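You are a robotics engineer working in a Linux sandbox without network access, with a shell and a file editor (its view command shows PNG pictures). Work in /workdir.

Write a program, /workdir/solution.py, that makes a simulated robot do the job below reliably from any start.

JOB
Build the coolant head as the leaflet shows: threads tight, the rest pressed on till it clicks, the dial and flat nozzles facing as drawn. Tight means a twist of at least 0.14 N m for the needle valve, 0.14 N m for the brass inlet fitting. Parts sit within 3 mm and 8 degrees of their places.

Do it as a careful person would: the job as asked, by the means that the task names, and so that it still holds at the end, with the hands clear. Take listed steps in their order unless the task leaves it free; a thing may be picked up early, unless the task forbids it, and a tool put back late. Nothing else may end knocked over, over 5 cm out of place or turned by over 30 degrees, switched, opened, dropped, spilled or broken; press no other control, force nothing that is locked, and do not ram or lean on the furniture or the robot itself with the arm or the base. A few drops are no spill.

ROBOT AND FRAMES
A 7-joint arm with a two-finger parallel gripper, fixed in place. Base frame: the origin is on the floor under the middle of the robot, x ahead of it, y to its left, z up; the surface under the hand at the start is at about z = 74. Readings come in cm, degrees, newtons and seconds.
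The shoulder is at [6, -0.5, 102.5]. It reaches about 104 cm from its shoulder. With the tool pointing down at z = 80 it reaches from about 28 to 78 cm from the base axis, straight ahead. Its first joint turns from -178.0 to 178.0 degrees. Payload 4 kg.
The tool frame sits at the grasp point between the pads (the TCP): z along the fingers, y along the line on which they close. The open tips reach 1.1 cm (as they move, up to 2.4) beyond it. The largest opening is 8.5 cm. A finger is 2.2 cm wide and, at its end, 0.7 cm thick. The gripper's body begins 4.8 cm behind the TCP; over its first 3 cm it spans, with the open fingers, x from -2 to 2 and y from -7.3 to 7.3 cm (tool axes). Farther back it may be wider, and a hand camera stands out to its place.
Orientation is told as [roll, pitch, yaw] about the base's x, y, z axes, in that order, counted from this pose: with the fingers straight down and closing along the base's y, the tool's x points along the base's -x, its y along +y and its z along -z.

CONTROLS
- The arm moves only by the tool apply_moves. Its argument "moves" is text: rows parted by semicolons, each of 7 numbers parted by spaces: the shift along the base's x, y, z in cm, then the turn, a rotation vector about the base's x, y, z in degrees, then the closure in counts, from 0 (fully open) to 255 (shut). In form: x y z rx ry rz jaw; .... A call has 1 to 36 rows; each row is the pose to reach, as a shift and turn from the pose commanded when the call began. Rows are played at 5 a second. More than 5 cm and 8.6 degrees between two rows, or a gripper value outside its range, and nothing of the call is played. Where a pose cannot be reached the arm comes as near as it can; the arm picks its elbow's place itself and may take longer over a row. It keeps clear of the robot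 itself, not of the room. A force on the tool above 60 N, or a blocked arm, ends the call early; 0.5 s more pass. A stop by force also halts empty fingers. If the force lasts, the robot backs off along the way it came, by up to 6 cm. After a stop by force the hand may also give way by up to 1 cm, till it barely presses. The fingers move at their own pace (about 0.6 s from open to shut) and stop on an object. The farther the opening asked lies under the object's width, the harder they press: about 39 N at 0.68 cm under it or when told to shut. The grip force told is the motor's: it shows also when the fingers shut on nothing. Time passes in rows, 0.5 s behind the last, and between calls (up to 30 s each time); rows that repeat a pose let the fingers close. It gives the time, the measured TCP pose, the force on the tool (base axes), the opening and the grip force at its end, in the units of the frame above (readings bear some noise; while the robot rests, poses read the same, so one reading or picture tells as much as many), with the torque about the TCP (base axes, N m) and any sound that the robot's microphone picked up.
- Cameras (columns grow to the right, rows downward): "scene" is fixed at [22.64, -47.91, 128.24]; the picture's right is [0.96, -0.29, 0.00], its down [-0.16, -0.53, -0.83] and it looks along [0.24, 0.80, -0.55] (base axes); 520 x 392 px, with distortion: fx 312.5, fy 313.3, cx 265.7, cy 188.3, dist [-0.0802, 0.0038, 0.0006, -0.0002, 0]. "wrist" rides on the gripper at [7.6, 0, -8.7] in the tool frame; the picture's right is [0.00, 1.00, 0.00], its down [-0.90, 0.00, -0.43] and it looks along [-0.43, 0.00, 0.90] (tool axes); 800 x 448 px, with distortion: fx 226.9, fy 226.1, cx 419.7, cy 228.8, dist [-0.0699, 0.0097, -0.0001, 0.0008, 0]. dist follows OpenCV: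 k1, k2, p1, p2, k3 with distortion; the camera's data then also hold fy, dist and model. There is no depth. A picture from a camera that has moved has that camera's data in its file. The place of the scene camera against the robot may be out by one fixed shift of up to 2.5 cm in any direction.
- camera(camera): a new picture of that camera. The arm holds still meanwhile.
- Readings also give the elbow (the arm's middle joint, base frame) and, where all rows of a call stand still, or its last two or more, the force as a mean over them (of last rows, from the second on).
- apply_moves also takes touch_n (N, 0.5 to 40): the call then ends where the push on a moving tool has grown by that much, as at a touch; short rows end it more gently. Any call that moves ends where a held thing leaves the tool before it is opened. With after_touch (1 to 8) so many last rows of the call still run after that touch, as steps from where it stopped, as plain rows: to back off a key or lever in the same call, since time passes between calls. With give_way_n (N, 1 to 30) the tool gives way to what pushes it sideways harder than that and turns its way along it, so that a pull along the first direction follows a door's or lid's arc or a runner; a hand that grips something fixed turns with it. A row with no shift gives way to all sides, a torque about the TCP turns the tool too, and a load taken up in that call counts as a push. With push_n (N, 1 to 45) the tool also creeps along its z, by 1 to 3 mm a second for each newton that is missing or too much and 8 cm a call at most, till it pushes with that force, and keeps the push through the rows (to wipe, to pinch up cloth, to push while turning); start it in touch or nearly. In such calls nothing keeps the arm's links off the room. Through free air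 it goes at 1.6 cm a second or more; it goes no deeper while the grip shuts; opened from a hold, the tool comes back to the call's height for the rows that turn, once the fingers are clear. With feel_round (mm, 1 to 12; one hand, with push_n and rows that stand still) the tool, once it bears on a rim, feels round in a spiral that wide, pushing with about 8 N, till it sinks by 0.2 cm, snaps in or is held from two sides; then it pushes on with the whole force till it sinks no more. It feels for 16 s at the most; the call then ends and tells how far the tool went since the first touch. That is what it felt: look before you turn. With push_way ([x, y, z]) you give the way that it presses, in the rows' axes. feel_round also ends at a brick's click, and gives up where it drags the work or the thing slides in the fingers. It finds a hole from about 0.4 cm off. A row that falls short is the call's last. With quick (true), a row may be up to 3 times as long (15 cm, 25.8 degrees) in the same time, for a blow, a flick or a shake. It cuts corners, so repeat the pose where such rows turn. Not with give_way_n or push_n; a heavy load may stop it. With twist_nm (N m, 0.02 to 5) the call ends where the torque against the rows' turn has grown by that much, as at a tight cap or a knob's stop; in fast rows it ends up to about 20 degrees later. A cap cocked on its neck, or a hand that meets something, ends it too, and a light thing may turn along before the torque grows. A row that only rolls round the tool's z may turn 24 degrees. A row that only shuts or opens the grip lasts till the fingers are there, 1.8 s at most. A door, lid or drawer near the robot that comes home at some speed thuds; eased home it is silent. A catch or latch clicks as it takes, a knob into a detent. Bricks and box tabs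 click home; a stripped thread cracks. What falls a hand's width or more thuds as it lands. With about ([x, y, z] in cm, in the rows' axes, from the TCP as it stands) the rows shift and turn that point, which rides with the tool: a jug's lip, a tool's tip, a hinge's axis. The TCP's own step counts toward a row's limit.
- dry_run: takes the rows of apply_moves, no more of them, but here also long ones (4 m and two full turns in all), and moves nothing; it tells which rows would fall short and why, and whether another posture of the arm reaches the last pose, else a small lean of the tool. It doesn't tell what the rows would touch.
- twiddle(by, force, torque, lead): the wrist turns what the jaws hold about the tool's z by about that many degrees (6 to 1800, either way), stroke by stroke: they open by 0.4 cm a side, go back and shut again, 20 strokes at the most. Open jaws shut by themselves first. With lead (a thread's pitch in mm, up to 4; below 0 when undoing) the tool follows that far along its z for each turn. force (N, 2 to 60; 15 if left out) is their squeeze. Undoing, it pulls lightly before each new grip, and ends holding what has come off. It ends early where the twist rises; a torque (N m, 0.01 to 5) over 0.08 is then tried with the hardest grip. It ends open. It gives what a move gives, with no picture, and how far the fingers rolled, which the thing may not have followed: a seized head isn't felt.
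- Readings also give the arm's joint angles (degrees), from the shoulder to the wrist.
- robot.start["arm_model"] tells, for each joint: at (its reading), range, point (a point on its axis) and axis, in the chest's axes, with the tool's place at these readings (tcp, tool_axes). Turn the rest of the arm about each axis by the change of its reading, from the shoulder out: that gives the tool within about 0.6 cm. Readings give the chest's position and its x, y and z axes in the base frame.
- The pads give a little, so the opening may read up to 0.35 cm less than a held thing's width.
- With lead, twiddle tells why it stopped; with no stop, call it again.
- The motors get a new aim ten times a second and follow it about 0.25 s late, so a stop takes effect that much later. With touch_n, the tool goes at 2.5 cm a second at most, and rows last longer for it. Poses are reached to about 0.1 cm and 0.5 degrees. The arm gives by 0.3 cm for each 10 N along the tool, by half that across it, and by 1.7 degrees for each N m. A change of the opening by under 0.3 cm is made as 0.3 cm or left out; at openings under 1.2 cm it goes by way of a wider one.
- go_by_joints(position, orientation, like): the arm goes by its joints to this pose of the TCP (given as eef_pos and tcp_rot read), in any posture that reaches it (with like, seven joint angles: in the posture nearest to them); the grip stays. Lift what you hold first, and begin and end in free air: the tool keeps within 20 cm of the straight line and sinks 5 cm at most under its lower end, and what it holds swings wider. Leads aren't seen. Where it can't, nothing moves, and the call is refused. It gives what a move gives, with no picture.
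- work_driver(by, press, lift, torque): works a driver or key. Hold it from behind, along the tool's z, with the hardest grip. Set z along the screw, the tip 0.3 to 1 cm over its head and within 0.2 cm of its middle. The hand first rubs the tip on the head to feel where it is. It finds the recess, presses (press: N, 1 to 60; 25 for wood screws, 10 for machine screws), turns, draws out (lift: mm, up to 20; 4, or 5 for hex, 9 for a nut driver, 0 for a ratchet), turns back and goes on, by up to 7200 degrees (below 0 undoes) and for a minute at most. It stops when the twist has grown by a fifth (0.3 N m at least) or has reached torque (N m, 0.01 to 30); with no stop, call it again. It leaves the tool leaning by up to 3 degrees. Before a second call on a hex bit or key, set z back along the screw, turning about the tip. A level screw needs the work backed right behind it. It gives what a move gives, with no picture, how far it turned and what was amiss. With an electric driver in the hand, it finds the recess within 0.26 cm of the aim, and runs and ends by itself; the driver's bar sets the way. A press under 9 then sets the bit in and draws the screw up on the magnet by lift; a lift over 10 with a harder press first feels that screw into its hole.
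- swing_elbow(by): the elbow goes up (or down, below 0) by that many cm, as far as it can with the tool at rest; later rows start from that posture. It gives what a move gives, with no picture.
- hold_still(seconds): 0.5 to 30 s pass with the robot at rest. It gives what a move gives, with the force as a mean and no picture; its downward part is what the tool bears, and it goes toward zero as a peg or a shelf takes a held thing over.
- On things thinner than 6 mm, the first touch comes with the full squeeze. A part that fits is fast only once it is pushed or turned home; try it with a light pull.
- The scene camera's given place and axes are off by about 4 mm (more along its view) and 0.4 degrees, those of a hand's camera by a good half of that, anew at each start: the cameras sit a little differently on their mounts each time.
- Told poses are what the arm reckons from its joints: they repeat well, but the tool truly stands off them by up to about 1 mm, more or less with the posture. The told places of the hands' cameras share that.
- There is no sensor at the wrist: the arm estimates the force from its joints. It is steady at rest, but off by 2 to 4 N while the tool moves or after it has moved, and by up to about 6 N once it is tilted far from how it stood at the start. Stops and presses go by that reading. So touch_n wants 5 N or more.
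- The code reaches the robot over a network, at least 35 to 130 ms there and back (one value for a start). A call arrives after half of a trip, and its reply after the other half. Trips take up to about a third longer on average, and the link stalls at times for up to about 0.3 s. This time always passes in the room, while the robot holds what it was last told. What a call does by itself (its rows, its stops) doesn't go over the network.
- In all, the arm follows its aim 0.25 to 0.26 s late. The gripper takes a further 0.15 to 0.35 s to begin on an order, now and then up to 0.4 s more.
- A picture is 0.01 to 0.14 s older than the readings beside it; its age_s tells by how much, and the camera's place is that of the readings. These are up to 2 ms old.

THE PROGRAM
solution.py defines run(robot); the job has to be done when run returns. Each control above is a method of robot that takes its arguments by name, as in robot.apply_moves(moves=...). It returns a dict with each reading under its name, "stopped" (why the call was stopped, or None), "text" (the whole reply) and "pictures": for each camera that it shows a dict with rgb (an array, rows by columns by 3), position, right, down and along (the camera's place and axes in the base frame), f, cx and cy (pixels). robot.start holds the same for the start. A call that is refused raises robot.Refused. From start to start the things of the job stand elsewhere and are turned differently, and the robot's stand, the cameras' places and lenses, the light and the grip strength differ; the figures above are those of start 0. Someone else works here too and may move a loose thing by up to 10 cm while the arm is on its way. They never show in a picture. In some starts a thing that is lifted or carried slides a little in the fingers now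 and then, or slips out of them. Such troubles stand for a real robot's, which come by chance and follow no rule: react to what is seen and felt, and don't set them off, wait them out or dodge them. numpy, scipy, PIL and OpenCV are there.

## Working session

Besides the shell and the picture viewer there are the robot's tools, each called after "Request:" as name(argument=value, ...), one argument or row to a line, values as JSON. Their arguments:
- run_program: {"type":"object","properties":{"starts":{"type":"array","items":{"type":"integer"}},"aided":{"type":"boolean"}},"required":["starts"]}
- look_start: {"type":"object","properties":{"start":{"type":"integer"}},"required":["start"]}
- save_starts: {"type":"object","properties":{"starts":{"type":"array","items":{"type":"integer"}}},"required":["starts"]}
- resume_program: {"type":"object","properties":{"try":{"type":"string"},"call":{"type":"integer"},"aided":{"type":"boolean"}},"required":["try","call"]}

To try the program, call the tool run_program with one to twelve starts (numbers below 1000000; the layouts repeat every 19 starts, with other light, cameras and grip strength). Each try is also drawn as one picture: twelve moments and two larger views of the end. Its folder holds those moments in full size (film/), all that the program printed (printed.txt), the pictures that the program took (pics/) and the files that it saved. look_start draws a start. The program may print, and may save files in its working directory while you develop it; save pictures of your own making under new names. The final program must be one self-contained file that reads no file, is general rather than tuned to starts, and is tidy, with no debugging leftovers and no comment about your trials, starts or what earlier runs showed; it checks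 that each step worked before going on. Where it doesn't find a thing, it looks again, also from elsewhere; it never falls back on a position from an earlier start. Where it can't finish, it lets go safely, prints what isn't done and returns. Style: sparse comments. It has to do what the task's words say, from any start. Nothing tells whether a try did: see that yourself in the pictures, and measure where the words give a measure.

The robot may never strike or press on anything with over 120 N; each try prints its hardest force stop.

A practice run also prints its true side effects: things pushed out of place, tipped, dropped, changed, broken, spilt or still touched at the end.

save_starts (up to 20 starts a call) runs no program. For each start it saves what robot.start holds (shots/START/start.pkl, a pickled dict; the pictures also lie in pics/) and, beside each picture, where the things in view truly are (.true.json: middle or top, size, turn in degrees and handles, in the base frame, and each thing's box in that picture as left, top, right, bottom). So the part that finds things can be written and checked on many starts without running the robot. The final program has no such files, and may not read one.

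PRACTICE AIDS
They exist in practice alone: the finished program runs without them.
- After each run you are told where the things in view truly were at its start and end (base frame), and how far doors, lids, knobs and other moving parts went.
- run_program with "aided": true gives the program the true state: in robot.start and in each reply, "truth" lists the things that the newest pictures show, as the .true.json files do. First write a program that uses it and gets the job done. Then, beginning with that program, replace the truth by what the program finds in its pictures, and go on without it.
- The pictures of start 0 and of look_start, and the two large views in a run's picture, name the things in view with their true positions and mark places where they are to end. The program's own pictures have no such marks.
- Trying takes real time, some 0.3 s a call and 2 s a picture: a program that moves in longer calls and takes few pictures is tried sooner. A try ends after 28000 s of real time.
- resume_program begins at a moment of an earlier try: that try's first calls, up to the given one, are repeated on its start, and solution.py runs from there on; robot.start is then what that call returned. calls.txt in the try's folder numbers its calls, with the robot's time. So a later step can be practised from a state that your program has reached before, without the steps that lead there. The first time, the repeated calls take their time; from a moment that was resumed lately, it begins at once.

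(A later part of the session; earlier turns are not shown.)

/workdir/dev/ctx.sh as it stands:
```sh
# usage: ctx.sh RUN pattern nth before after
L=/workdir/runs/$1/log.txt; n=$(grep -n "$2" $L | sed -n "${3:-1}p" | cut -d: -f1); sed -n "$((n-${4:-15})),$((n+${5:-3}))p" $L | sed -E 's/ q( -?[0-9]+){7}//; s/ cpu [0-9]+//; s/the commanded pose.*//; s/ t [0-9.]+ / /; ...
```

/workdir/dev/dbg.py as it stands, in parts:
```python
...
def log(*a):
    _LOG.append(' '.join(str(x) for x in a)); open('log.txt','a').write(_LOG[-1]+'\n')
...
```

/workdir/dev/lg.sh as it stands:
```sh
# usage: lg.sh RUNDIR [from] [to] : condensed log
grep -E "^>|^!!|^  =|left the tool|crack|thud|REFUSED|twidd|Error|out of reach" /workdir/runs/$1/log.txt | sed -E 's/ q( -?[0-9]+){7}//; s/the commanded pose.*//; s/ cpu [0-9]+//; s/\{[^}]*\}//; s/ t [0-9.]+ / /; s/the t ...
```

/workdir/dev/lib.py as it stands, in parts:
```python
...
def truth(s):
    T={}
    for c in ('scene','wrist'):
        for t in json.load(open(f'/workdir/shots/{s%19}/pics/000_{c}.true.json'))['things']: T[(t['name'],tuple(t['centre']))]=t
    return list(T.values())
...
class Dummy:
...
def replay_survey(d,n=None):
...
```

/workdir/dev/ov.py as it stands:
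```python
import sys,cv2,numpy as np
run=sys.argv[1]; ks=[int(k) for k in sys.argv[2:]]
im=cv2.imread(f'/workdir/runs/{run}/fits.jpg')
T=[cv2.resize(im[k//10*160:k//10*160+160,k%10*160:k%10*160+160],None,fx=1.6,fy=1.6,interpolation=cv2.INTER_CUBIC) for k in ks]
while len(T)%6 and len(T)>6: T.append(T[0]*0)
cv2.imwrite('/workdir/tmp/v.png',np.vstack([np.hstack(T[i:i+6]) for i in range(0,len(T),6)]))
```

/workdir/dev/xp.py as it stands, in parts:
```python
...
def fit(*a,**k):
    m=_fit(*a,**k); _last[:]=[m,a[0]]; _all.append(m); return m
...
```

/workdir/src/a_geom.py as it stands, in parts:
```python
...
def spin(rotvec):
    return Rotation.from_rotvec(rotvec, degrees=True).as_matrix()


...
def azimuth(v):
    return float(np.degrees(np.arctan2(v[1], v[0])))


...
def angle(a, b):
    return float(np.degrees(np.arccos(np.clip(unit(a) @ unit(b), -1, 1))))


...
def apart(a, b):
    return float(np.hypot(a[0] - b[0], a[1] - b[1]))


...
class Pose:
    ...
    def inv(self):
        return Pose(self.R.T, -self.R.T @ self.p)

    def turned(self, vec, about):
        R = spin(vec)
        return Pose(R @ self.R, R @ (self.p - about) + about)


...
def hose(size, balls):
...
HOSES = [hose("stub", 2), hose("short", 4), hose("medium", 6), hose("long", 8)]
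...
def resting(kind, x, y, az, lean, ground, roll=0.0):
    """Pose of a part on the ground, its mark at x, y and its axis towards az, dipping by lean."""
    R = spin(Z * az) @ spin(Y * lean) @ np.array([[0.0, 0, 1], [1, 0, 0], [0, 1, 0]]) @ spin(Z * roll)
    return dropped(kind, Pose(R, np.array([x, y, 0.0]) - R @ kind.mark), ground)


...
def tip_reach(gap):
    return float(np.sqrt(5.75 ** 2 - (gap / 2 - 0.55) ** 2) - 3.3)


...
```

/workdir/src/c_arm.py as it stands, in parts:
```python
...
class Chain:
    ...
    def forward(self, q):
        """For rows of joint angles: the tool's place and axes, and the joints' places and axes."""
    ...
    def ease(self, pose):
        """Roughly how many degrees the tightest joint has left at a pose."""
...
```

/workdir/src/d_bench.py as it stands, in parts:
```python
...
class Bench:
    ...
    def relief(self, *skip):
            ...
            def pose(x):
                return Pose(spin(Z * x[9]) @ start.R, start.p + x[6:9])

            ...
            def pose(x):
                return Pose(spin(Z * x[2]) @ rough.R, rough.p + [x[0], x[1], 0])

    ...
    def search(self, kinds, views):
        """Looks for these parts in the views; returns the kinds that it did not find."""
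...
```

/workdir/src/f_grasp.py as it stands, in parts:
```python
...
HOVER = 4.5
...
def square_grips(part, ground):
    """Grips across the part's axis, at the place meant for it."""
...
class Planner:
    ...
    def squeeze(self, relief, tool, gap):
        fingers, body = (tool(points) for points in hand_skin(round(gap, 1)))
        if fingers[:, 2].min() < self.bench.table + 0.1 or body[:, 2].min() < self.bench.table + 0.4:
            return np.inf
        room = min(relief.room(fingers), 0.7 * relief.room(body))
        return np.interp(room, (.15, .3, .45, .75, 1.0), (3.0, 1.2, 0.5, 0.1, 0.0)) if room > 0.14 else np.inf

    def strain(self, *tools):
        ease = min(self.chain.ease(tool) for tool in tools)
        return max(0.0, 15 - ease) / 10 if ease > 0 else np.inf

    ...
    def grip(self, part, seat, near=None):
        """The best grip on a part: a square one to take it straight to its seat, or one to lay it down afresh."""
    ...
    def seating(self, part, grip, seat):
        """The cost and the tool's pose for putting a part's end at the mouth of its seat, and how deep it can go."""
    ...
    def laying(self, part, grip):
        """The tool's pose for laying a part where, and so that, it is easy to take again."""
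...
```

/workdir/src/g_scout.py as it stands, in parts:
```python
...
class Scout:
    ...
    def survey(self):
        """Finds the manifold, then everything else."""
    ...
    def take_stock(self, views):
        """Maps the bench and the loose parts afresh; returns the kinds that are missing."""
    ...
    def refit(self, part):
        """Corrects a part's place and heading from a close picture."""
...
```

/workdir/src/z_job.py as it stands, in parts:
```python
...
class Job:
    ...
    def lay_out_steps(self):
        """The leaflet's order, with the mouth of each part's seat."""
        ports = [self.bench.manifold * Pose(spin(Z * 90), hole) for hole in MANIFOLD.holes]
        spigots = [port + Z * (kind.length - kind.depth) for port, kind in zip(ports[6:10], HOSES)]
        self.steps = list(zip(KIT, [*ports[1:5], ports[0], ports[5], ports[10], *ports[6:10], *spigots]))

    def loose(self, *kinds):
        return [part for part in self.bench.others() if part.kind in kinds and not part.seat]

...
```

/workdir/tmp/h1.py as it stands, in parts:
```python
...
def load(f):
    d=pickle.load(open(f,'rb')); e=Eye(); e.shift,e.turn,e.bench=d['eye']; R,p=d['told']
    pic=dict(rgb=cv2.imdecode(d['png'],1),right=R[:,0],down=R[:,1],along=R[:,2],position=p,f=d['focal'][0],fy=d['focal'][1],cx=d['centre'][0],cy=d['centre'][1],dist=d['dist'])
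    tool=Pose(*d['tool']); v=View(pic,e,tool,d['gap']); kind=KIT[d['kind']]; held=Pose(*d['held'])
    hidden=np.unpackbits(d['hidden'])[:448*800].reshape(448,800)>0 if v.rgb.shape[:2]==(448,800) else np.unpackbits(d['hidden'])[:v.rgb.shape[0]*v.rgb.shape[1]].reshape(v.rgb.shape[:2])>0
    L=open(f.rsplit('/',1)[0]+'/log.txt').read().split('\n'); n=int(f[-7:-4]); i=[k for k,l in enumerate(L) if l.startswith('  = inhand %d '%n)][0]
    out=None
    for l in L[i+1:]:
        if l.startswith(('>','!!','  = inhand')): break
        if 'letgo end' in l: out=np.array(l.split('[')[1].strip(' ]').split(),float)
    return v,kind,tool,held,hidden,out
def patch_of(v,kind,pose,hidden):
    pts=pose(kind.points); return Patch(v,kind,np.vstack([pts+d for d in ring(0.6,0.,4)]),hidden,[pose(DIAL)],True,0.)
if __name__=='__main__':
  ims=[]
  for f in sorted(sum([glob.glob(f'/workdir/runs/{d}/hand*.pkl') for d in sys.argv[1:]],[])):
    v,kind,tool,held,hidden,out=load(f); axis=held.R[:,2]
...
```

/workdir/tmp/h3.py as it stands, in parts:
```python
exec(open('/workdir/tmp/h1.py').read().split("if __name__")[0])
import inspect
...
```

```bash
cd /workdir; sh dev/lg.sh 029_start53 | awk '/take flat/{p=1} p' | cut -c1-110 | head -40; echo ....; sh dev/lg.sh 029_start54 | awk '/take long/{p=1} p' | cut -c1-110 | head -40
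```

```text
> take flat nozzle G(r0.0 c2.9 t61 w2.1 o4.5 sq1)
 = refit 40 flat nozzle like 0.99 sight 1.00 moved [0.01 0.01 0. ] turn 0.0 
 #569 go_by_joints REFUSED [ 67.4 11.08 124.13] [ 10. 6. -7. 100. -117. -15. -56.]
 = inhand 41 flat nozzle like 0.94 -> 0.96 (0.98) lat 0.05 ax -0.13 turn 1.4
 = push 20 lat -0.02 rad -0.02 dz -0.05 Fz 19.4 sunk -0.10
 = push 20 feel lat -0.10 rad -0.19 dz -0.84 CLICK held Fz 1.6 sunk 0.70
 = letgo end [-0.11 -0.08 -0.7 ]
> take fan nozzle G(r0.3 c0.0 t0 w4.0 o6.4 sq0)
 = refit 42 fan nozzle like 0.99 sight 1.00 moved [ 0. -0.05 0. ] turn 0.2 
> lay_down
> take fan nozzle G(r0.3 c0.0 t0 w4.0 o6.4 sq0)
 = refit 43 fan nozzle like 0.99 sight 1.00 moved [0.03 0.11 0. ] turn 0.3 
> lay_down
> take fan nozzle G(r0.3 c0.0 t0 w4.0 o6.4 sq0)
 = refit 44 fan nozzle like 0.99 sight 1.00 moved [0.05 0.03 0. ] turn 0.1 
> lay_down
> take fan nozzle G(r0.3 c0.0 t0 w4.0 o6.4 sq0)
 = refit 45 fan nozzle like 0.99 sight 1.00 moved [0.07 0.04 0. ] turn 0.2 
> lay_down
> take fan nozzle G(r0.3 c0.0 t0 w4.0 o6.4 sq0)
 = refit 46 fan nozzle like 0.99 sight 1.00 moved [0.02 0.04 0. ] turn 0.2 
> lay_down
> take fan nozzle G(r0.3 c0.0 t0 w4.0 o6.4 sq0)
 = refit 47 fan nozzle like 0.99 sight 1.00 moved [0.04 0.09 0. ] turn 0.3 
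> lay_down
> take fan nozzle G(r0.3 c0.0 t0 w4.0 o6.4 sq0)
 = refit 48 fan nozzle like 0.99 sight 1.00 moved [0. 0.08 0. ] turn 0.2 
> lay_down
> take fan nozzle G(r0.3 c0.0 t0 w4.0 o6.4 sq0)
 = refit 49 fan nozzle like 0.99 sight 1.00 moved [0.11 0.06 0. ] turn 0.1 
> lay_down
> take fan nozzle G(r0.3 c0.0 t0 w4.0 o6.4 sq0)
 = refit 50 fan nozzle like 0.99 sight 1.00 moved [0.07 0.07 0. ] turn 0.4 
> lay_down
> take fan nozzle G(r0.3 c0.0 t0 w4.0 o6.4 sq0)
 = refit 51 fan nozzle like 0.99 sight 1.00 moved [ 0.11 -0.01 0. ] turn 0.2 
> lay_down
> take fan nozzle G(r0.3 c0.0 t0 w4.0 o6.4 sq0)
 = refit 52 fan nozzle like 0.99 sight 1.00 moved [0.06 0.07 0. ] turn 0.5 
> lay_down
....
> take long hose G(r0.0 c0.1 t0 w2.0 o4.4 sq1)
 = refit 33 long hose like 0.98 sight 0.97 moved [-0.27 -0.22 0. ] turn 0.1 
 = inhand 34 long hose like 0.95 -> 0.97 (0.98) lat 0.06 ax -0.27 turn 0.2
 = push 10 feel lat -0.28 rad 0.52 dz -0.17 Fz 8.3 sunk 0.43
!! insert the long hose did not go into its seat
> lay_down
> take long hose G(r0.1 c0.0 t0 w2.1 o4.5 sq0)
 = refit 35 long hose like 0.98 sight 1.00 moved [ 0.09 0.27 -0.02] turn 90.2 
> lay_down
> take long hose G(r0.2 c0.0 t0 w2.1 o4.5 sq0)
 = refit 36 long hose like 0.98 sight 1.00 moved [-0.08 0.07 -0. ] turn 0.8 
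> lay_down
> take long hose G(r0.1 c0.1 t20 w2.1 o4.5 sq0)
 = refit 37 long hose like 0.98 sight 1.00 moved [ 0.04 0.08 -0. ] turn 0.1 
> lay_down
> take long hose G(r0.2 c0.0 t0 w2.1 o4.5 sq0)
 = refit 38 long hose like 0.98 sight 1.00 moved [-0.09 -0.68 -0. ] turn 0.1 
> lay_down
> take long hose G(r0.2 c0.0 t0 w2.1 o4.5 sq0)
 = refit 39 long hose like 0.98 sight 1.00 moved [-0.14 -0.01 -0. ] turn 0.5 
> lay_down
> take long hose G(r0.2 c0.0 t0 w2.1 o4.5 sq0)
 = refit 40 long hose like 0.98 sight 1.00 moved [ 0.19 -0.02 -0. ] turn 0.3 
> lay_down
> take long hose G(r0.2 c0.0 t0 w2.1 o4.5 sq0)
 = refit 41 long hose like 0.98 sight 1.00 moved [ 0.04 0.07 -0. ] turn 0.1 
> lay_down
> take long hose G(r0.2 c0.0 t0 w2.1 o4.5 sq0)
 = refit 42 long hose like 0.99 sight 1.00 moved [ 0.06 0.09 -0.01] turn 0.3 
> lay_down
> take long hose G(r0.2 c0.0 t0 w2.1 o4.5 sq0)
 = refit 43 long hose like 0.99 sight 1.00 moved [0.01 0.08 0. ] turn 0.2 
> lay_down
> take long hose G(r0.2 c0.0 t0 w2.1 o4.5 sq0)
 = refit 44 long hose like 0.98 sight 1.00 moved [0.04 0.08 0. ] turn 0.1 
> lay_down
> take long hose G(r0.2 c0.0 t0 w2.1 o4.5 sq0)
 = refit 45 long hose like 0.98 sight 1.00 moved [ 0.07 0.07 -0. ] turn 0.2 
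> lay_down
> take long hose G(r0.2 c0.0 t0 w2.1 o4.5 sq0)
```

```bash
cd /workdir; cat tmp/p1.py | head -50; sh dev/ctx.sh 029_start54 "inhand 34" 1 10 9;  grep -A1 "refit 4[2345] fan" runs/029_start53/log.txt | cut -c1-140;  grep "refit 3[5-9] long" runs/029_start54/log.txt | cut -c1-140
```

```text
exec(open('dev/lib.py').read())
def seats(b):
    ports=[b.manifold*Pose(spin(Z*90),h) for h in MANIFOLD.holes]
    return [*ports[1:5],ports[0],ports[5],ports[10],*ports[6:10],*[p+Z*(h.length-h.depth) for p,h in zip(ports[6:10],HOSES)]]
def desc(part,g): 
    rel=angle(g.held.R[:,2]*[1,1,1],Y); return f'{g.risk:.1f} t{angle(g.tool.R[:,2],-Z):.0f}'+('' if g.square else f' a{min(rel,180-rel):.0f} w{g.width:.1f}')
for n in map(int,sys.argv[1:]):
    job=restore(n); b=job.bench; pl=Planner(job.pilot); out=[]; t=time.time()
    first={id(p):pl.grip(p,None) for p in b.parts if p.kind in NOZZLES and abs(b.manifold.inv()(p.middle)[0])<12 and abs(b.manifold.inv()(p.middle)[1])<22}
    for kind,seat in zip(KIT,seats(b)):
        part=[p for p in b.parts if p.kind is kind and not p.seat][0]; s=kind.name[:2]+kind.name.split()[-1][:3]+':'
        for hop in range(3):
            g=pl.grip(part,seat)
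            if (g is None or g.risk>2) and first.get(id(part)) and not hop: s+='<first '+desc(part,first[id(part)])+'>'
            if g is None: s+=f'NONE d{apart(part.middle,b.shoulder):.0f} rel{wrap(azimuth(part.pose.R[:,2])-azimuth(part.middle-b.shoulder)):.0f}'; break
            if g.square:
                if g.risk>1.2 or g.cost>2.5: s+=f'[{desc(part,g)} c{g.cost:.1f}]'
                break
            s+=f'({desc(part,g)})' if g.risk>1.2 else '()'
            try: tool=pl.laying(part,g)
            except Trouble: s+='NOLAY'; break
            p=tool*g.held; part.pose=resting(kind,*p(kind.mark)[:2],azimuth(p.R[:,2]),kind.lean,b.table); part.propped=False
        else: s+='LOOP'
        part.seat=seat; part.pose=(pl.seating(part,g,seat)[1]*g.held if g and g.square else seat)-Z*(kind.depth-.3)
        if kind not in NOZZLES+HOSES[1:]:
            try:
                w=pl.from_above(part,standing_width(kind)+1.6)
                if kind is GAUGE: s+=f'turn{len(w)*15-22} t{angle(w[0].R[:,2],-Z):.0f}'
            except Trouble: s+='NOTOP'
        part.pose=seat-Z*kind.depth
        if s[-1]!=':': out.append(s)
    print(n,round(time.time()-t),*out,flush=True)
 #513 apply 1r [-0.27 -0.22 0 -0 0 0.11 125] p 40.1 -54.5 93.57 F 2.0 2.7 -0.1 gap 4.36
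 #514 apply 9r [0 0 -4.5 0 -0 0 125] {'touch_n': 8} p 40.12 -54.47 88.96 F 0.3 1.4 2.4 gap 4.36
 #515 apply 3r [0 0 0 0 0 0 255] p 40.13 -54.46 89.04 F 0.5 1.6 2.4 gap 1.96
 #516 apply 4r [0 0 4.5 0 0 0 255] p 40.08 -54.45 93.56 F -1.2 2.7 -0.4 gap 1.96
> insert 
 #517 go_by dq 0 p 42.76 -48.67 96.74 F -0.5 2.5 -1.4 gap 1.96
 #518 go_by dq 0 p 44.94 -42.65 100.35 F 0.3 2.3 -0.4 gap 1.96
 #519 go_by dq 2 p 46.31 -36.71 104.16 F 0.1 2.0 0.8 gap 1.96
 #520 apply 6r [0 -0 -10 0 0 0 255] p 46.32 -36.76 94.19 F -0.5 2.3 1.4 gap 1.96
 #521 camera
 = inhand 34 long hose like 0.95 -> 0.97 (0.98) lat 0.06 ax -0.27 turn 0.2
 #522 apply 4r [-0.01 -0.01 -1.63 -0.12 0.12 -0.15 255] {'touch_n': 8} p 46.35 -36.75 92.47 F -0.7 1.6 4.1 gap 1.96
 #523 apply 1r [-0.01 -0.03 -0.14 0 0 0 255] p 46.33 -36.77 92.41 F 0.0 1.5 3.9 gap 1.96
 #524 apply 10r [0 0 -2 0 0 0 255] {'touch_n': 6} p 46.35 -36.76 91.67 F 1.7 2.7 2.5 gap 1.96 TOUCH 8
 #525 apply 12r [0 0 0 0 0 0 255] {'push_n': 10, ', 'feel_round': 5} p 46.52 -37.32 91.5 F 1.1 2.2 9.0 gap 1.96 the tool went since the first touch: [0.14, -0.55, -0.15]
 = push 10 feel lat -0.28 rad 0.52 dz -0.17 Fz 8.3 sunk 0.43
!! insert the long hose did not go into its seat
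> back_off
> lay_down
 #526 apply 8r [0 0 14 0 0 0 255] p 46.24 -37.32 105.01 F 0.1 1.2 0.7 gap 1.96
  = refit 42 fan nozzle like 0.99 sight 1.00 mid [ 44.4  -10.92  74.81] moved [ 0.   -0.05  0.  ] turn 0.2 
   #590 apply 3r [0 0 0 0 0 0 64]  t 1690.7 p 44.45 -10.79 80.91 q -16 32 -1 114 1 34 -17 F 0.8 -0.9 0.9 gap 6.36
--
  = refit 43 fan nozzle like 0.99 sight 1.00 mid [ 49.1  -13.98  74.81] moved [0.03 0.11 0.  ] turn 0.3 
   #606 apply 3r [0 0 0 0 0 0 64]  t 1720.3 p 49.14 -14.04 80.92 q -36 40 -27 102 25 43 139 F 0.0 -0.5 0.5 gap 6.36
--
  = refit 44 fan nozzle like 0.99 sight 1.00 mid [ 49.14 -14.02  74.81] moved [0.05 0.03 0.  ] turn 0.1 
   #622 apply 3r [0 0 0 0 0 0 64]  t 1749.4 p 49.16 -13.95 80.91 q -16 37 3 103 -3 40 -17 F 0.1 -0.9 2.4 gap 6.36
--
  = refit 45 fan nozzle like 0.99 sight 1.00 mid [ 49.14 -13.99  74.81] moved [0.07 0.04 0.  ] turn 0.2 
   #635 apply 3r [0 0 0 0 0 0 64]  t 1768.2 p 49.16 -13.96 80.89 q -16 37 4 103 -3 40 -16 F 0.4 -0.4 0.6 gap 6.36
  = refit 35 long hose like 0.98 sight 1.00 mid [ 12.68 -49.83  75.01] moved [ 0.09  0.27 -0.02] turn 90.2 
  = refit 36 long hose like 0.98 sight 1.00 mid [ 12.54 -49.99  75.01] moved [-0.08  0.07 -0.  ] turn 0.8 
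  = refit 37 long hose like 0.98 sight 1.00 mid [ 12.66 -50.02  75.01] moved [ 0.04  0.08 -0.  ] turn 0.1 
  = refit 38 long hose like 0.98 sight 1.00 mid [ 12.49 -50.79  75.01] moved [-0.09 -0.68 -0.  ] turn 0.1 
  = refit 39 long hose like 0.98 sight 1.00 mid [ 12.47 -50.11  75.01] moved [-0.14 -0.01 -0.  ] turn 0.5 
```

```bash
cd /workdir; cat > tmp/b2.py <<'E'
exec(open('/workdir/dev/lib.py').read())
for d in sorted(sum([glob.glob('/workdir/runs/'+g) for g in sys.argv[1:]],[])):
    try: L=open(d+'/log.txt').read().split('\n')
    except: continue
    ch=Job(Dummy(int(d.split('start')[1]))).arm.chain; row=[]; cur=None
    for i,l in enumerate(L):
        m=re.search(r'= refit \d+ (short|medium|long) hose.*mid \[(.*?)\] moved \[(.*?)\]',l)
        if m and float(m[2].split()[2])>78: cur=dict(k=m[1],mv=np.array(m[3].split(),float))
        if cur and '255]' in l and 'R' not in cur:
            q=np.radians([float(x) for x in re.search(r' q (.*?) F',l)[1].split()]); cur['R']=ch.forward(q[None])[1][0]
        m=re.search(r'inhand.*lat (\S+) ax (\S+)',l)
        if m and cur: cur['ih']=m.groups(); cur['f']=''
        m=re.search(r'push 10 feel lat (\S+) rad (\S+) dz (\S+)',l)
        if m and cur: cur['f']=' FEEL %s %s %s'%m.groups()
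        if cur and 'ih' in cur and ('letgo' in l or l.startswith('!!')):
            y=cur['R'][:,1]; row.append('%s mv(%.2f,%.2f) ih(%s,%s)%s'%(cur['k'][0],cur['mv']@y,cur['mv']@np.cross(y,Z),*cur['ih'],cur['f'])); cur=None
    print(d[-2:],' | '.join(row))
E
python3 tmp/b2.py '02[0469]*'
```

```text
38 s mv(0.13,-0.27) ih(0.09,0.27) FEEL -0.08 -0.02 -1.31 | m mv(0.31,-0.04) ih(0.04,-0.01) | l mv(0.37,0.02) ih(-0.13,0.01)
39 s mv(0.16,-0.24) ih(-0.05,-0.06) FEEL -0.10 0.09 -1.35 | m mv(0.31,0.02) ih(0.13,-0.14) | l mv(0.32,0.08) ih(0.16,-0.05)
40 s mv(0.13,-0.18) ih(0.07,0.21) | m mv(0.19,-0.01) ih(-0.15,0.07) | l mv(0.19,0.06) ih(-0.00,-0.13) FEEL 0.10 -0.22 -1.31
41 s mv(0.11,-0.29) ih(0.09,0.14) | m mv(0.02,-0.28) ih(0.09,-0.01) | l mv(0.34,0.00) ih(-0.11,0.02) FEEL -0.55 0.08 -1.48
42 s mv(0.15,-0.19) ih(-0.04,-0.13) FEEL 0.15 0.12 -1.39 | m mv(0.26,0.04) ih(0.12,-0.10) FEEL 0.11 0.50 -1.40 | l mv(0.26,0.16) ih(0.07,-0.05)
43 
44 s mv(0.11,-0.25) ih(-0.11,0.01) FEEL 0.06 -0.08 -1.35 | m mv(0.30,0.01) ih(0.18,-0.39) FEEL -0.26 0.55 -1.53 | l mv(0.32,0.05) ih(0.20,-0.22)
45 s mv(0.13,-0.35) ih(-0.06,-0.36) FEEL -0.07 0.43 -1.47 | m mv(0.39,-0.06) ih(-0.07,-0.08) | l mv(0.41,0.04) ih(0.24,-0.04)
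46 
47 s mv(0.15,-0.30) ih(0.07,-0.10) FEEL 0.14 0.00 -1.34 | m mv(0.28,-0.19) ih(0.01,0.04) | l mv(0.13,-0.29) ih(0.14,-0.02)
48 s mv(0.15,-0.11) ih(0.11,0.22) | m mv(0.21,-0.01) ih(-0.08,0.08) FEEL -0.06 0.10 -1.43 | l mv(0.21,0.08) ih(-0.12,0.09)
49 s mv(0.09,-0.17) ih(0.09,0.13) | m mv(0.16,-0.04) ih(-0.04,0.17) FEEL -0.54 -0.25 -1.41 | l mv(0.18,0.04) ih(-0.17,0.01)
50 s mv(0.13,-0.28) ih(0.16,0.09) | m mv(0.30,-0.06) ih(-0.01,0.07) | l mv(0.30,0.05) ih(-0.05,0.02)
51 s mv(0.14,-0.27) ih(0.03,-0.39) FEEL -0.15 0.25 -1.47 | m mv(0.35,-0.02) ih(0.15,0.02) FEEL 0.43 -0.30 -1.52 | l mv(0.32,0.05) ih(-0.03,-0.08)
52 
53 s mv(0.08,-0.36) ih(0.01,-0.35) FEEL -0.08 0.37 -1.45 | m mv(0.39,-0.02) ih(-0.04,0.07) FEEL -0.11 0.08 -1.37 | l mv(0.38,0.03) ih(0.19,0.06) FEEL 0.26 -0.46 -1.49
54 s mv(-0.05,-0.29) ih(0.02,0.34) FEEL 0.22 -0.12 -1.48 | m mv(0.23,0.27) ih(0.05,-0.32) FEEL -0.10 0.45 -1.61 | l mv(0.22,0.27) ih(0.06,-0.27) FEEL -0.28 0.52 -0.17
55 s mv(0.08,-0.35) ih(0.04,0.00) | m mv(0.36,-0.09) ih(0.01,-0.09) | l mv(0.32,0.01) ih(0.02,-0.05)
56 s mv(-0.03,-0.08) ih(0.06,0.11) FEEL -0.14 -0.25 -1.49 | m mv(0.39,-0.02) ih(-0.01,-0.11) | l mv(0.38,-0.00) ih(-0.04,-0.21)
```

```bash
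cd /workdir; cat > tmp/h4.py <<'E'
exec(open('/workdir/tmp/h1.py').read().split("if __name__")[0])
rows=[]
for f in sorted(sum([glob.glob(f'/workdir/runs/{d}/hand*.pkl') for d in sys.argv[1:]],[])):
    v,kind,tool,held,hidden,out=load(f); axis=held.R[:,2]
    if kind not in HOSES[1:]: continue
    L=open(f.rsplit('/',1)[0]+'/log.txt').read().split('\n'); n=int(f[-7:-4]); i=[k for k,l in enumerate(L) if l.startswith('  = inhand %d '%n)][0]
    fe=np.zeros(2); sk=np.nan
    for l in L[i+1:]:
        if l.startswith(('>','  = inhand')): break
        m=re.search(r'push 10 feel lat (\S+) rad (\S+)',l)
        if m: fe=np.array(m.groups(),float)
        m=re.search(r'CLICK.*sunk (\S+)',l)
        if m: sk=float(m[1])
    pads=held.p+axis*((Z*(tip_reach(v.gap)-1.1)-held.p)@axis); P=patch_of(v,kind,tool*held,hidden); y=tool.R[:,1]; r=np.cross(y,Z); ac=np.cross(axis,Y)
    def sits(x): return tool*(held.turned(ac*x[0]+Y*x[3],pads)+Y*x[1]+axis*x[2]+ac*x[4])
    st=[1,.04,.04,1,.04]
    m0=fit([P],sits,np.zeros(5),st,[1,.02,.1,.001,.0001])
    slid=(m0.pose(held.inv()(pads))-tool(pads))@tool.R@axis; used=m0.pose.p-tool.R@axis*slid*(abs(slid)<.25)
    true=used-fe[0]*y-fe[1]*r; true[2]=used[2]+(sk-1.72); row=[]
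    for sl in ([1,.02,.1,.001,.0001],[1,.02,.1,3,.0001],[1,.02,.02,3,.0001],[1,.02,.02,.001,.1],[1,.02,.05,1,.1]):
        m=fit([P],sits,np.zeros(5),st,sl); e=m.pose.p-true; row.append([e@y,e@r,e[2]])
    e=(tool*held).p-true; row.append([e@y,e@r,e[2]]); rows.append(row)
    if np.abs(fe).max()>.24: print(f[-14:-4],kind.name[:2],fe,*['%5.2f %5.2f %5.2f |'%tuple(x) for x in row])
rows=np.array(rows); print(len(rows)); print(np.nanmean(rows,0).T); print(np.nanstd(rows,0).T)
E
timeout 560 python3 tmp/h4.py '02[469]*'
```

```text
44/hand034 me [-0.26  0.55] -0.26  0.55 -0.45 | -0.26  0.47 -0.40 | -0.26  0.47 -0.38 | -0.26  0.44 -0.27 | -0.26  0.50 -0.34 | -0.45  0.55 -0.15 |
45/hand041 sh [-0.07  0.43] -0.07  0.43 -0.38 | -0.06  0.27 -0.41 | -0.07  0.29 -0.38 | -0.06  0.28 -0.10 | -0.06  0.28 -0.30 | -0.01  0.43 -0.02 |
49/hand028 me [-0.54 -0.25] -0.54 -0.25  0.06 | -0.54 -0.06  0.05 | -0.54 -0.06  0.04 | -0.54 -0.07 -0.13 | -0.54 -0.05 -0.04 | -0.50 -0.25 -0.11 |
51/hand035 sh [-0.15  0.25] -0.15  0.25 -0.41 | -0.15  0.04 -0.46 | -0.15  0.05 -0.41 | -0.15  0.06 -0.02 | -0.15  0.03 -0.12 | -0.17  0.25 -0.00 |
51/hand037 me [ 0.43 -0.3 ]  0.43 -0.30  0.04 |  0.43 -0.20  0.03 |  0.43 -0.20  0.03 |  0.43 -0.21 -0.06 |  0.43 -0.21 -0.01 |  0.28 -0.30 -0.00 |
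53/hand030 sh [-0.08  0.37] -0.08  0.37 -0.28 | -0.09  0.15 -0.33 | -0.09  0.16 -0.31 | -0.09  0.17  0.08 | -0.09  0.15 -0.02 | -0.09  0.37  0.07 |
53/hand034 lo [ 0.26 -0.46]  0.26 -0.46  0.10 |  0.26 -0.14 -0.03 |  0.26 -0.15 -0.01 |  0.26 -0.23 -0.11 |  0.26 -0.14 -0.18 |  0.07 -0.46  0.04 |
54/hand032 me [-0.1   0.45] -0.10  0.45 -0.35 | -0.11  0.31 -0.33 | -0.10  0.31 -0.32 | -0.11  0.27 -0.14 | -0.10  0.28 -0.14 | -0.15  0.45 -0.03 |
54/hand034 lo [-0.28  0.52]   nan   nan   nan |   nan   nan   nan |   nan   nan   nan |   nan   nan   nan |   nan   nan   nan |   nan   nan   nan |
56/hand030 sh [-0.14 -0.25] -0.14 -0.25  0.21 | -0.13 -0.11  0.25 | -0.13 -0.11  0.23 | -0.13 -0.09 -0.06 | -0.13 -0.08 -0.22 | -0.20 -0.25  0.11 |
33
[[-0.01 -0.01 -0.01 -0.01 -0.01 -0.04]
 [ 0.02  0.07  0.07  0.06  0.07  0.02]
 [-0.01 -0.01 -0.01 -0.04 -0.09  0.03]]
[[0.15 0.15 0.15 0.15 0.15 0.17]
 [0.2  0.14 0.15 0.14 0.15 0.2 ]
 [0.2  0.21 0.19 0.08 0.11 0.07]]
```

```bash
cd /workdir; cat > tmp/b3.py <<'E'
exec(open('/workdir/dev/lib.py').read())
for d in sorted(sum([glob.glob('/workdir/runs/'+g) for g in sys.argv[1:]],[])):
    T=truth(int(d.split('start')[1])); row=[]
    for m in re.finditer(r'= refit \d+ (short|medium|long) hose.*mid \[(.*?)\] moved \[(.*?)\]',open(d+'/log.txt').read()):
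        mid,mv=np.array(m[2].split(),float),np.array(m[3].split(),float); t=[t for t in T if t['name'].startswith(m[1])]
        if mid[2]>78 and t: c=np.array(t[0]['centre']); row.append('%s survey(%.2f,%.2f) refit(%.2f,%.2f)'%(m[1][0],*(mid-mv-c)[:2],*(mid-c)[:2]))
    print(d[-2:],' | '.join(row))
E
python3 tmp/b3.py '02[469]*'; python3 dev/ov.py 029_start54 30 31 32 33 34 29 28
```

```text
44 s survey(-0.08,0.31) refit(-0.12,0.04) | m survey(-0.23,0.31) refit(-0.23,0.01) | l survey(-0.13,0.31) refit(-0.17,-0.01)
45 s survey(-0.01,0.53) refit(-0.04,0.16) | m survey(-0.11,0.56) refit(-0.05,0.17) | l survey(-0.04,0.54) refit(-0.07,0.13)
46 
47 s survey(0.18,0.14) refit(0.12,-0.19) | m survey(0.13,0.14) refit(0.07,-0.19) | l survey(0.10,0.14) refit(0.04,-0.17)
48 s survey(0.04,0.02) refit(-0.07,-0.13) | m survey(-0.11,0.11) refit(-0.10,-0.10) | l survey(-0.02,0.02) refit(-0.10,-0.19)
49 s survey(0.13,0.09) refit(0.09,-0.10) | m survey(0.03,0.09) refit(0.07,-0.07) | l survey(0.06,0.09) refit(0.02,-0.09)
50 s survey(0.09,0.26) refit(0.04,-0.04) | m survey(0.01,0.25) refit(0.06,-0.05) | l survey(0.07,0.25) refit(0.02,-0.05)
51 s survey(0.07,0.22) refit(0.00,-0.07) | m survey(0.01,0.32) refit(0.04,-0.03) | l survey(0.11,0.25) refit(0.05,-0.07)
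52 
53 s survey(0.10,0.46) refit(0.11,0.09) | m survey(0.07,0.46) refit(0.09,0.07) | l survey(0.09,0.45) refit(0.07,0.07)
54 s survey(0.12,0.25) refit(-0.11,0.07) | m survey(0.12,0.18) refit(-0.15,-0.05) | l survey(0.11,0.16) refit(-0.16,-0.06)
55 s survey(-0.04,0.25) refit(-0.03,-0.11) | m survey(-0.17,0.24) refit(-0.07,-0.12) | l survey(-0.08,0.27) refit(-0.09,-0.05)
56 s survey(0.01,0.36) refit(-0.03,0.04) | s survey(-0.03,0.04) refit(0.02,-0.03) | m survey(-0.01,0.38) refit(0.02,-0.01) | l survey(0.07,0.36) refit(0.07,-0.02)
```

View /workdir/tmp/v.png

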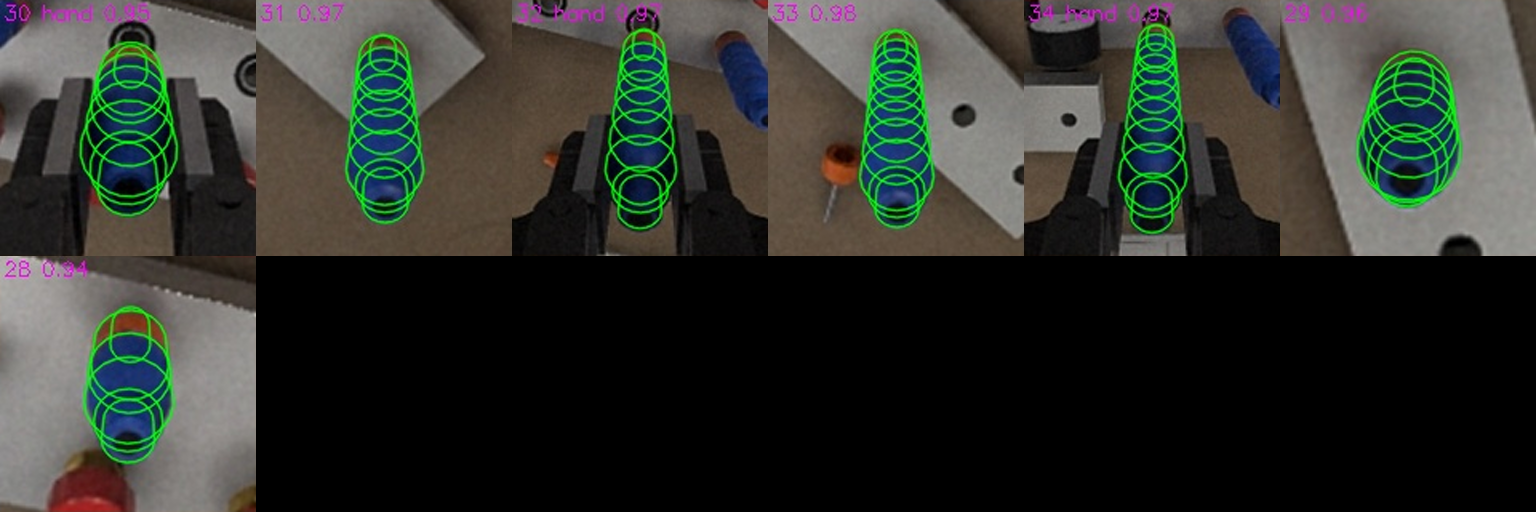

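```bash
cd /workdir; cat > tmp/p4.py <<'E'
exec(open('/workdir/dev/lib.py').read())
d,step=sys.argv[1],int(sys.argv[2])
job,views,F=replay_survey(d); b=job.bench; job.scout.take_stock(views); job.lay_out_steps(); pl=job.planner
for kind,seat in job.steps[:step]:
    p=job.loose(kind)[0]; p.seat,p.fast,p.pose=seat,True,seat-Z*kind.depth
kind,seat=job.steps[step]; part=job.loose(kind)[0]; print('shoulder',b.shoulder,'seat',seat.p)
for hop in range(2):
    g=pl.grip(part,None); tool=pl.laying(part,g); p=tool*g.held
    part.pose=resting(kind,*p(kind.mark)[:2],azimuth(p.R[:,2]),kind.lean,b.table); part.propped=False; print('laid',part.middle,azimuth(part.pose.R[:,2]))
for g in square_grips(part,b.table):
    if abs(g.tool.R[2,1])<.01:
        c,t,dp=pl.seating(part,g,seat); rel=b.relief(part,*[h for h in b.parts if h.seat and apart(h.pose.p,seat.p)<1])
        tt=[seat*Pose(spin(Z*y),np.zeros(3))*g.held.inv() for y in (0,180)]
        print('t%.0f rel %.0f risk %.1f strain %.1f sq %.1f %.1f seat %.1f'%(angle(g.tool.R[:,2],-Z),angle(g.held.R[:,2],-Z),g.risk,pl.strain(g.tool,g.tool+Z*HOVER),pl.squeeze(b.relief(part),g.tool,4.4),pl.squeeze(b.relief(),g.tool,4.4),c),
          [(round(job.arm.chain.ease(t+Z*3)),round(job.arm.chain.ease(t-Z)),pl.squeeze(rel,t-Z*.9,3.2)) for t in tt])
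g=pl.grip(part,seat); print(g.square,g.risk,g.cost)
E
python3 tmp/p4.py 029_start53 14; python3 tmp/p4.py 029_start54 10; sh dev/lg.sh 029_start56 | awk '/take fan/{p=1} p' | cut -c1-110 | head -20
```

```text
shoulder [  6.01  -0.   102.49] seat [53.9   7.02 91.3 ]
laid [39.87 37.76 74.81] 157.3859440303888
laid [39.87 37.76 74.81] 157.3859440303888
t15 rel 91 risk 0.0 strain 0.0 sq 0.0 0.1 seat inf [(-99, -8, np.float64(0.1)), (-99, -99, inf)]
t28 rel 78 risk 0.0 strain 0.0 sq 0.0 0.1 seat inf [(-99, -99, np.float64(0.1)), (-99, -99, inf)]
t38 rel 68 risk 0.0 strain 0.0 sq 0.0 0.5 seat inf [(-99, -99, np.float64(0.1)), (-99, -99, inf)]
t45 rel 61 risk 0.0 strain 0.0 sq 0.0 0.5 seat inf [(-7, -9, np.float64(0.1)), (-99, -99, inf)]
t51 rel 55 risk 0.0 strain 0.0 sq 0.0 0.5 seat inf [(-2, -4, np.float64(0.1)), (-99, -99, inf)]
t57 rel 49 risk 0.0 strain 0.0 sq 0.0 0.5 seat inf [(4, 1, np.float64(0.1)), (-99, -99, np.float64(2.2800000000000002))]
t61 rel 45 risk 0.0 strain 0.0 sq 0.0 0.5 seat inf [(8, 4, np.float64(0.1)), (-24, -17, np.float64(0.1))]
t64 rel 42 risk 0.0 strain 0.0 sq 0.0 1.1 seat inf [(11, 7, np.float64(0.1)), (-17, -11, np.float64(0.1))]
False 0.3459467344687657 0.0
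shoulder [  6.    -0.01 102.49] seat [ 46.35 -36.71  77.4 ]
laid [ 12.64 -50.08  75.01] 165.1944289077348
laid [ 12.64 -50.08  75.01] 165.1944289077348
t15 rel 75 risk 0.0 strain 0.0 sq 0.0 0.1 seat inf [(0, 3, inf), (-99, -99, inf)]
t28 rel 62 risk 0.0 strain 0.0 sq 0.0 0.1 seat inf [(1, 2, inf), (-99, -99, inf)]
t38 rel 52 risk 0.0 strain 0.0 sq 0.0 0.1 seat inf [(6, 6, inf), (-99, -99, inf)]
t45 rel 45 risk 0.0 strain 0.0 sq 0.0 0.4 seat inf [(11, 10, np.float64(2.2800000000000002)), (-99, -99, inf)]
t51 rel 39 risk 0.0 strain 0.0 sq 0.0 0.4 seat inf [(16, 15, np.float64(2.2800000000000002)), (-99, -99, inf)]
t57 rel 33 risk 0.0 strain 0.0 sq 0.0 inf seat inf [(22, 20, np.float64(2.2800000000000002)), (-99, -4, np.float64(2.2800000000000002))]
t61 rel 29 risk 0.0 strain 0.0 sq 0.0 inf seat inf [(26, 24, inf), (4, 8, np.float64(2.2800000000000002))]
t64 rel 26 risk 0.0 strain 0.0 sq 0.0 inf seat inf [(29, 27, inf), (11, 15, inf)]
False 0.1823614035087725 0.0
> take fan nozzle G(r0.7 c0.0 t0 w4.0 o6.4 sq0)
 = refit 41 fan nozzle like 0.99 sight 1.00 moved [ 0.05 -0.03 0. ] turn 0.3 
> lay_down
> take fan nozzle G(r0.0 c3.4 t57 w2.1 o4.5 sq1)
 = refit 42 fan nozzle like 0.98 sight 1.00 moved [-0.12 -0.08 0. ] turn 0.3 
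!! insert the fan nozzle cannot be put in as it is held
> lay_down
> take fan nozzle G(r0.0 c3.4 t57 w2.1 o4.5 sq1)
 = refit 43 fan nozzle like 0.98 sight 1.00 moved [-0.11 -0.09 0. ] turn 0.1 
!! insert the fan nozzle cannot be put in as it is held
> lay_down
> take fan nozzle G(r0.0 c3.4 t57 w2.1 o4.5 sq1)
 = refit 44 fan nozzle like 0.98 sight 1.00 moved [-0.11 -0.08 0. ] turn 0.1 
 = inhand 45 fan nozzle like 0.86 -> 0.86 (0.90) lat 0.02 ax 0.10 turn 0.4
 = push 20 lat -0.00 rad 0.03 dz -0.76 CLICK Fz 19.4 sunk 1.01
 = letgo end [ 0.03 0.09 -1.01]
> square_up fan nozzle
 = refit 46 fan nozzle like 0.98 sight 0.99 moved [ 0.05 -0.14 0. ] turn 4.3 
> square_up flat nozzle
 = refit 47 flat nozzle like 0.89 sight 0.62 moved [ 0.04 -0.03 0. ] turn 1.6 
```

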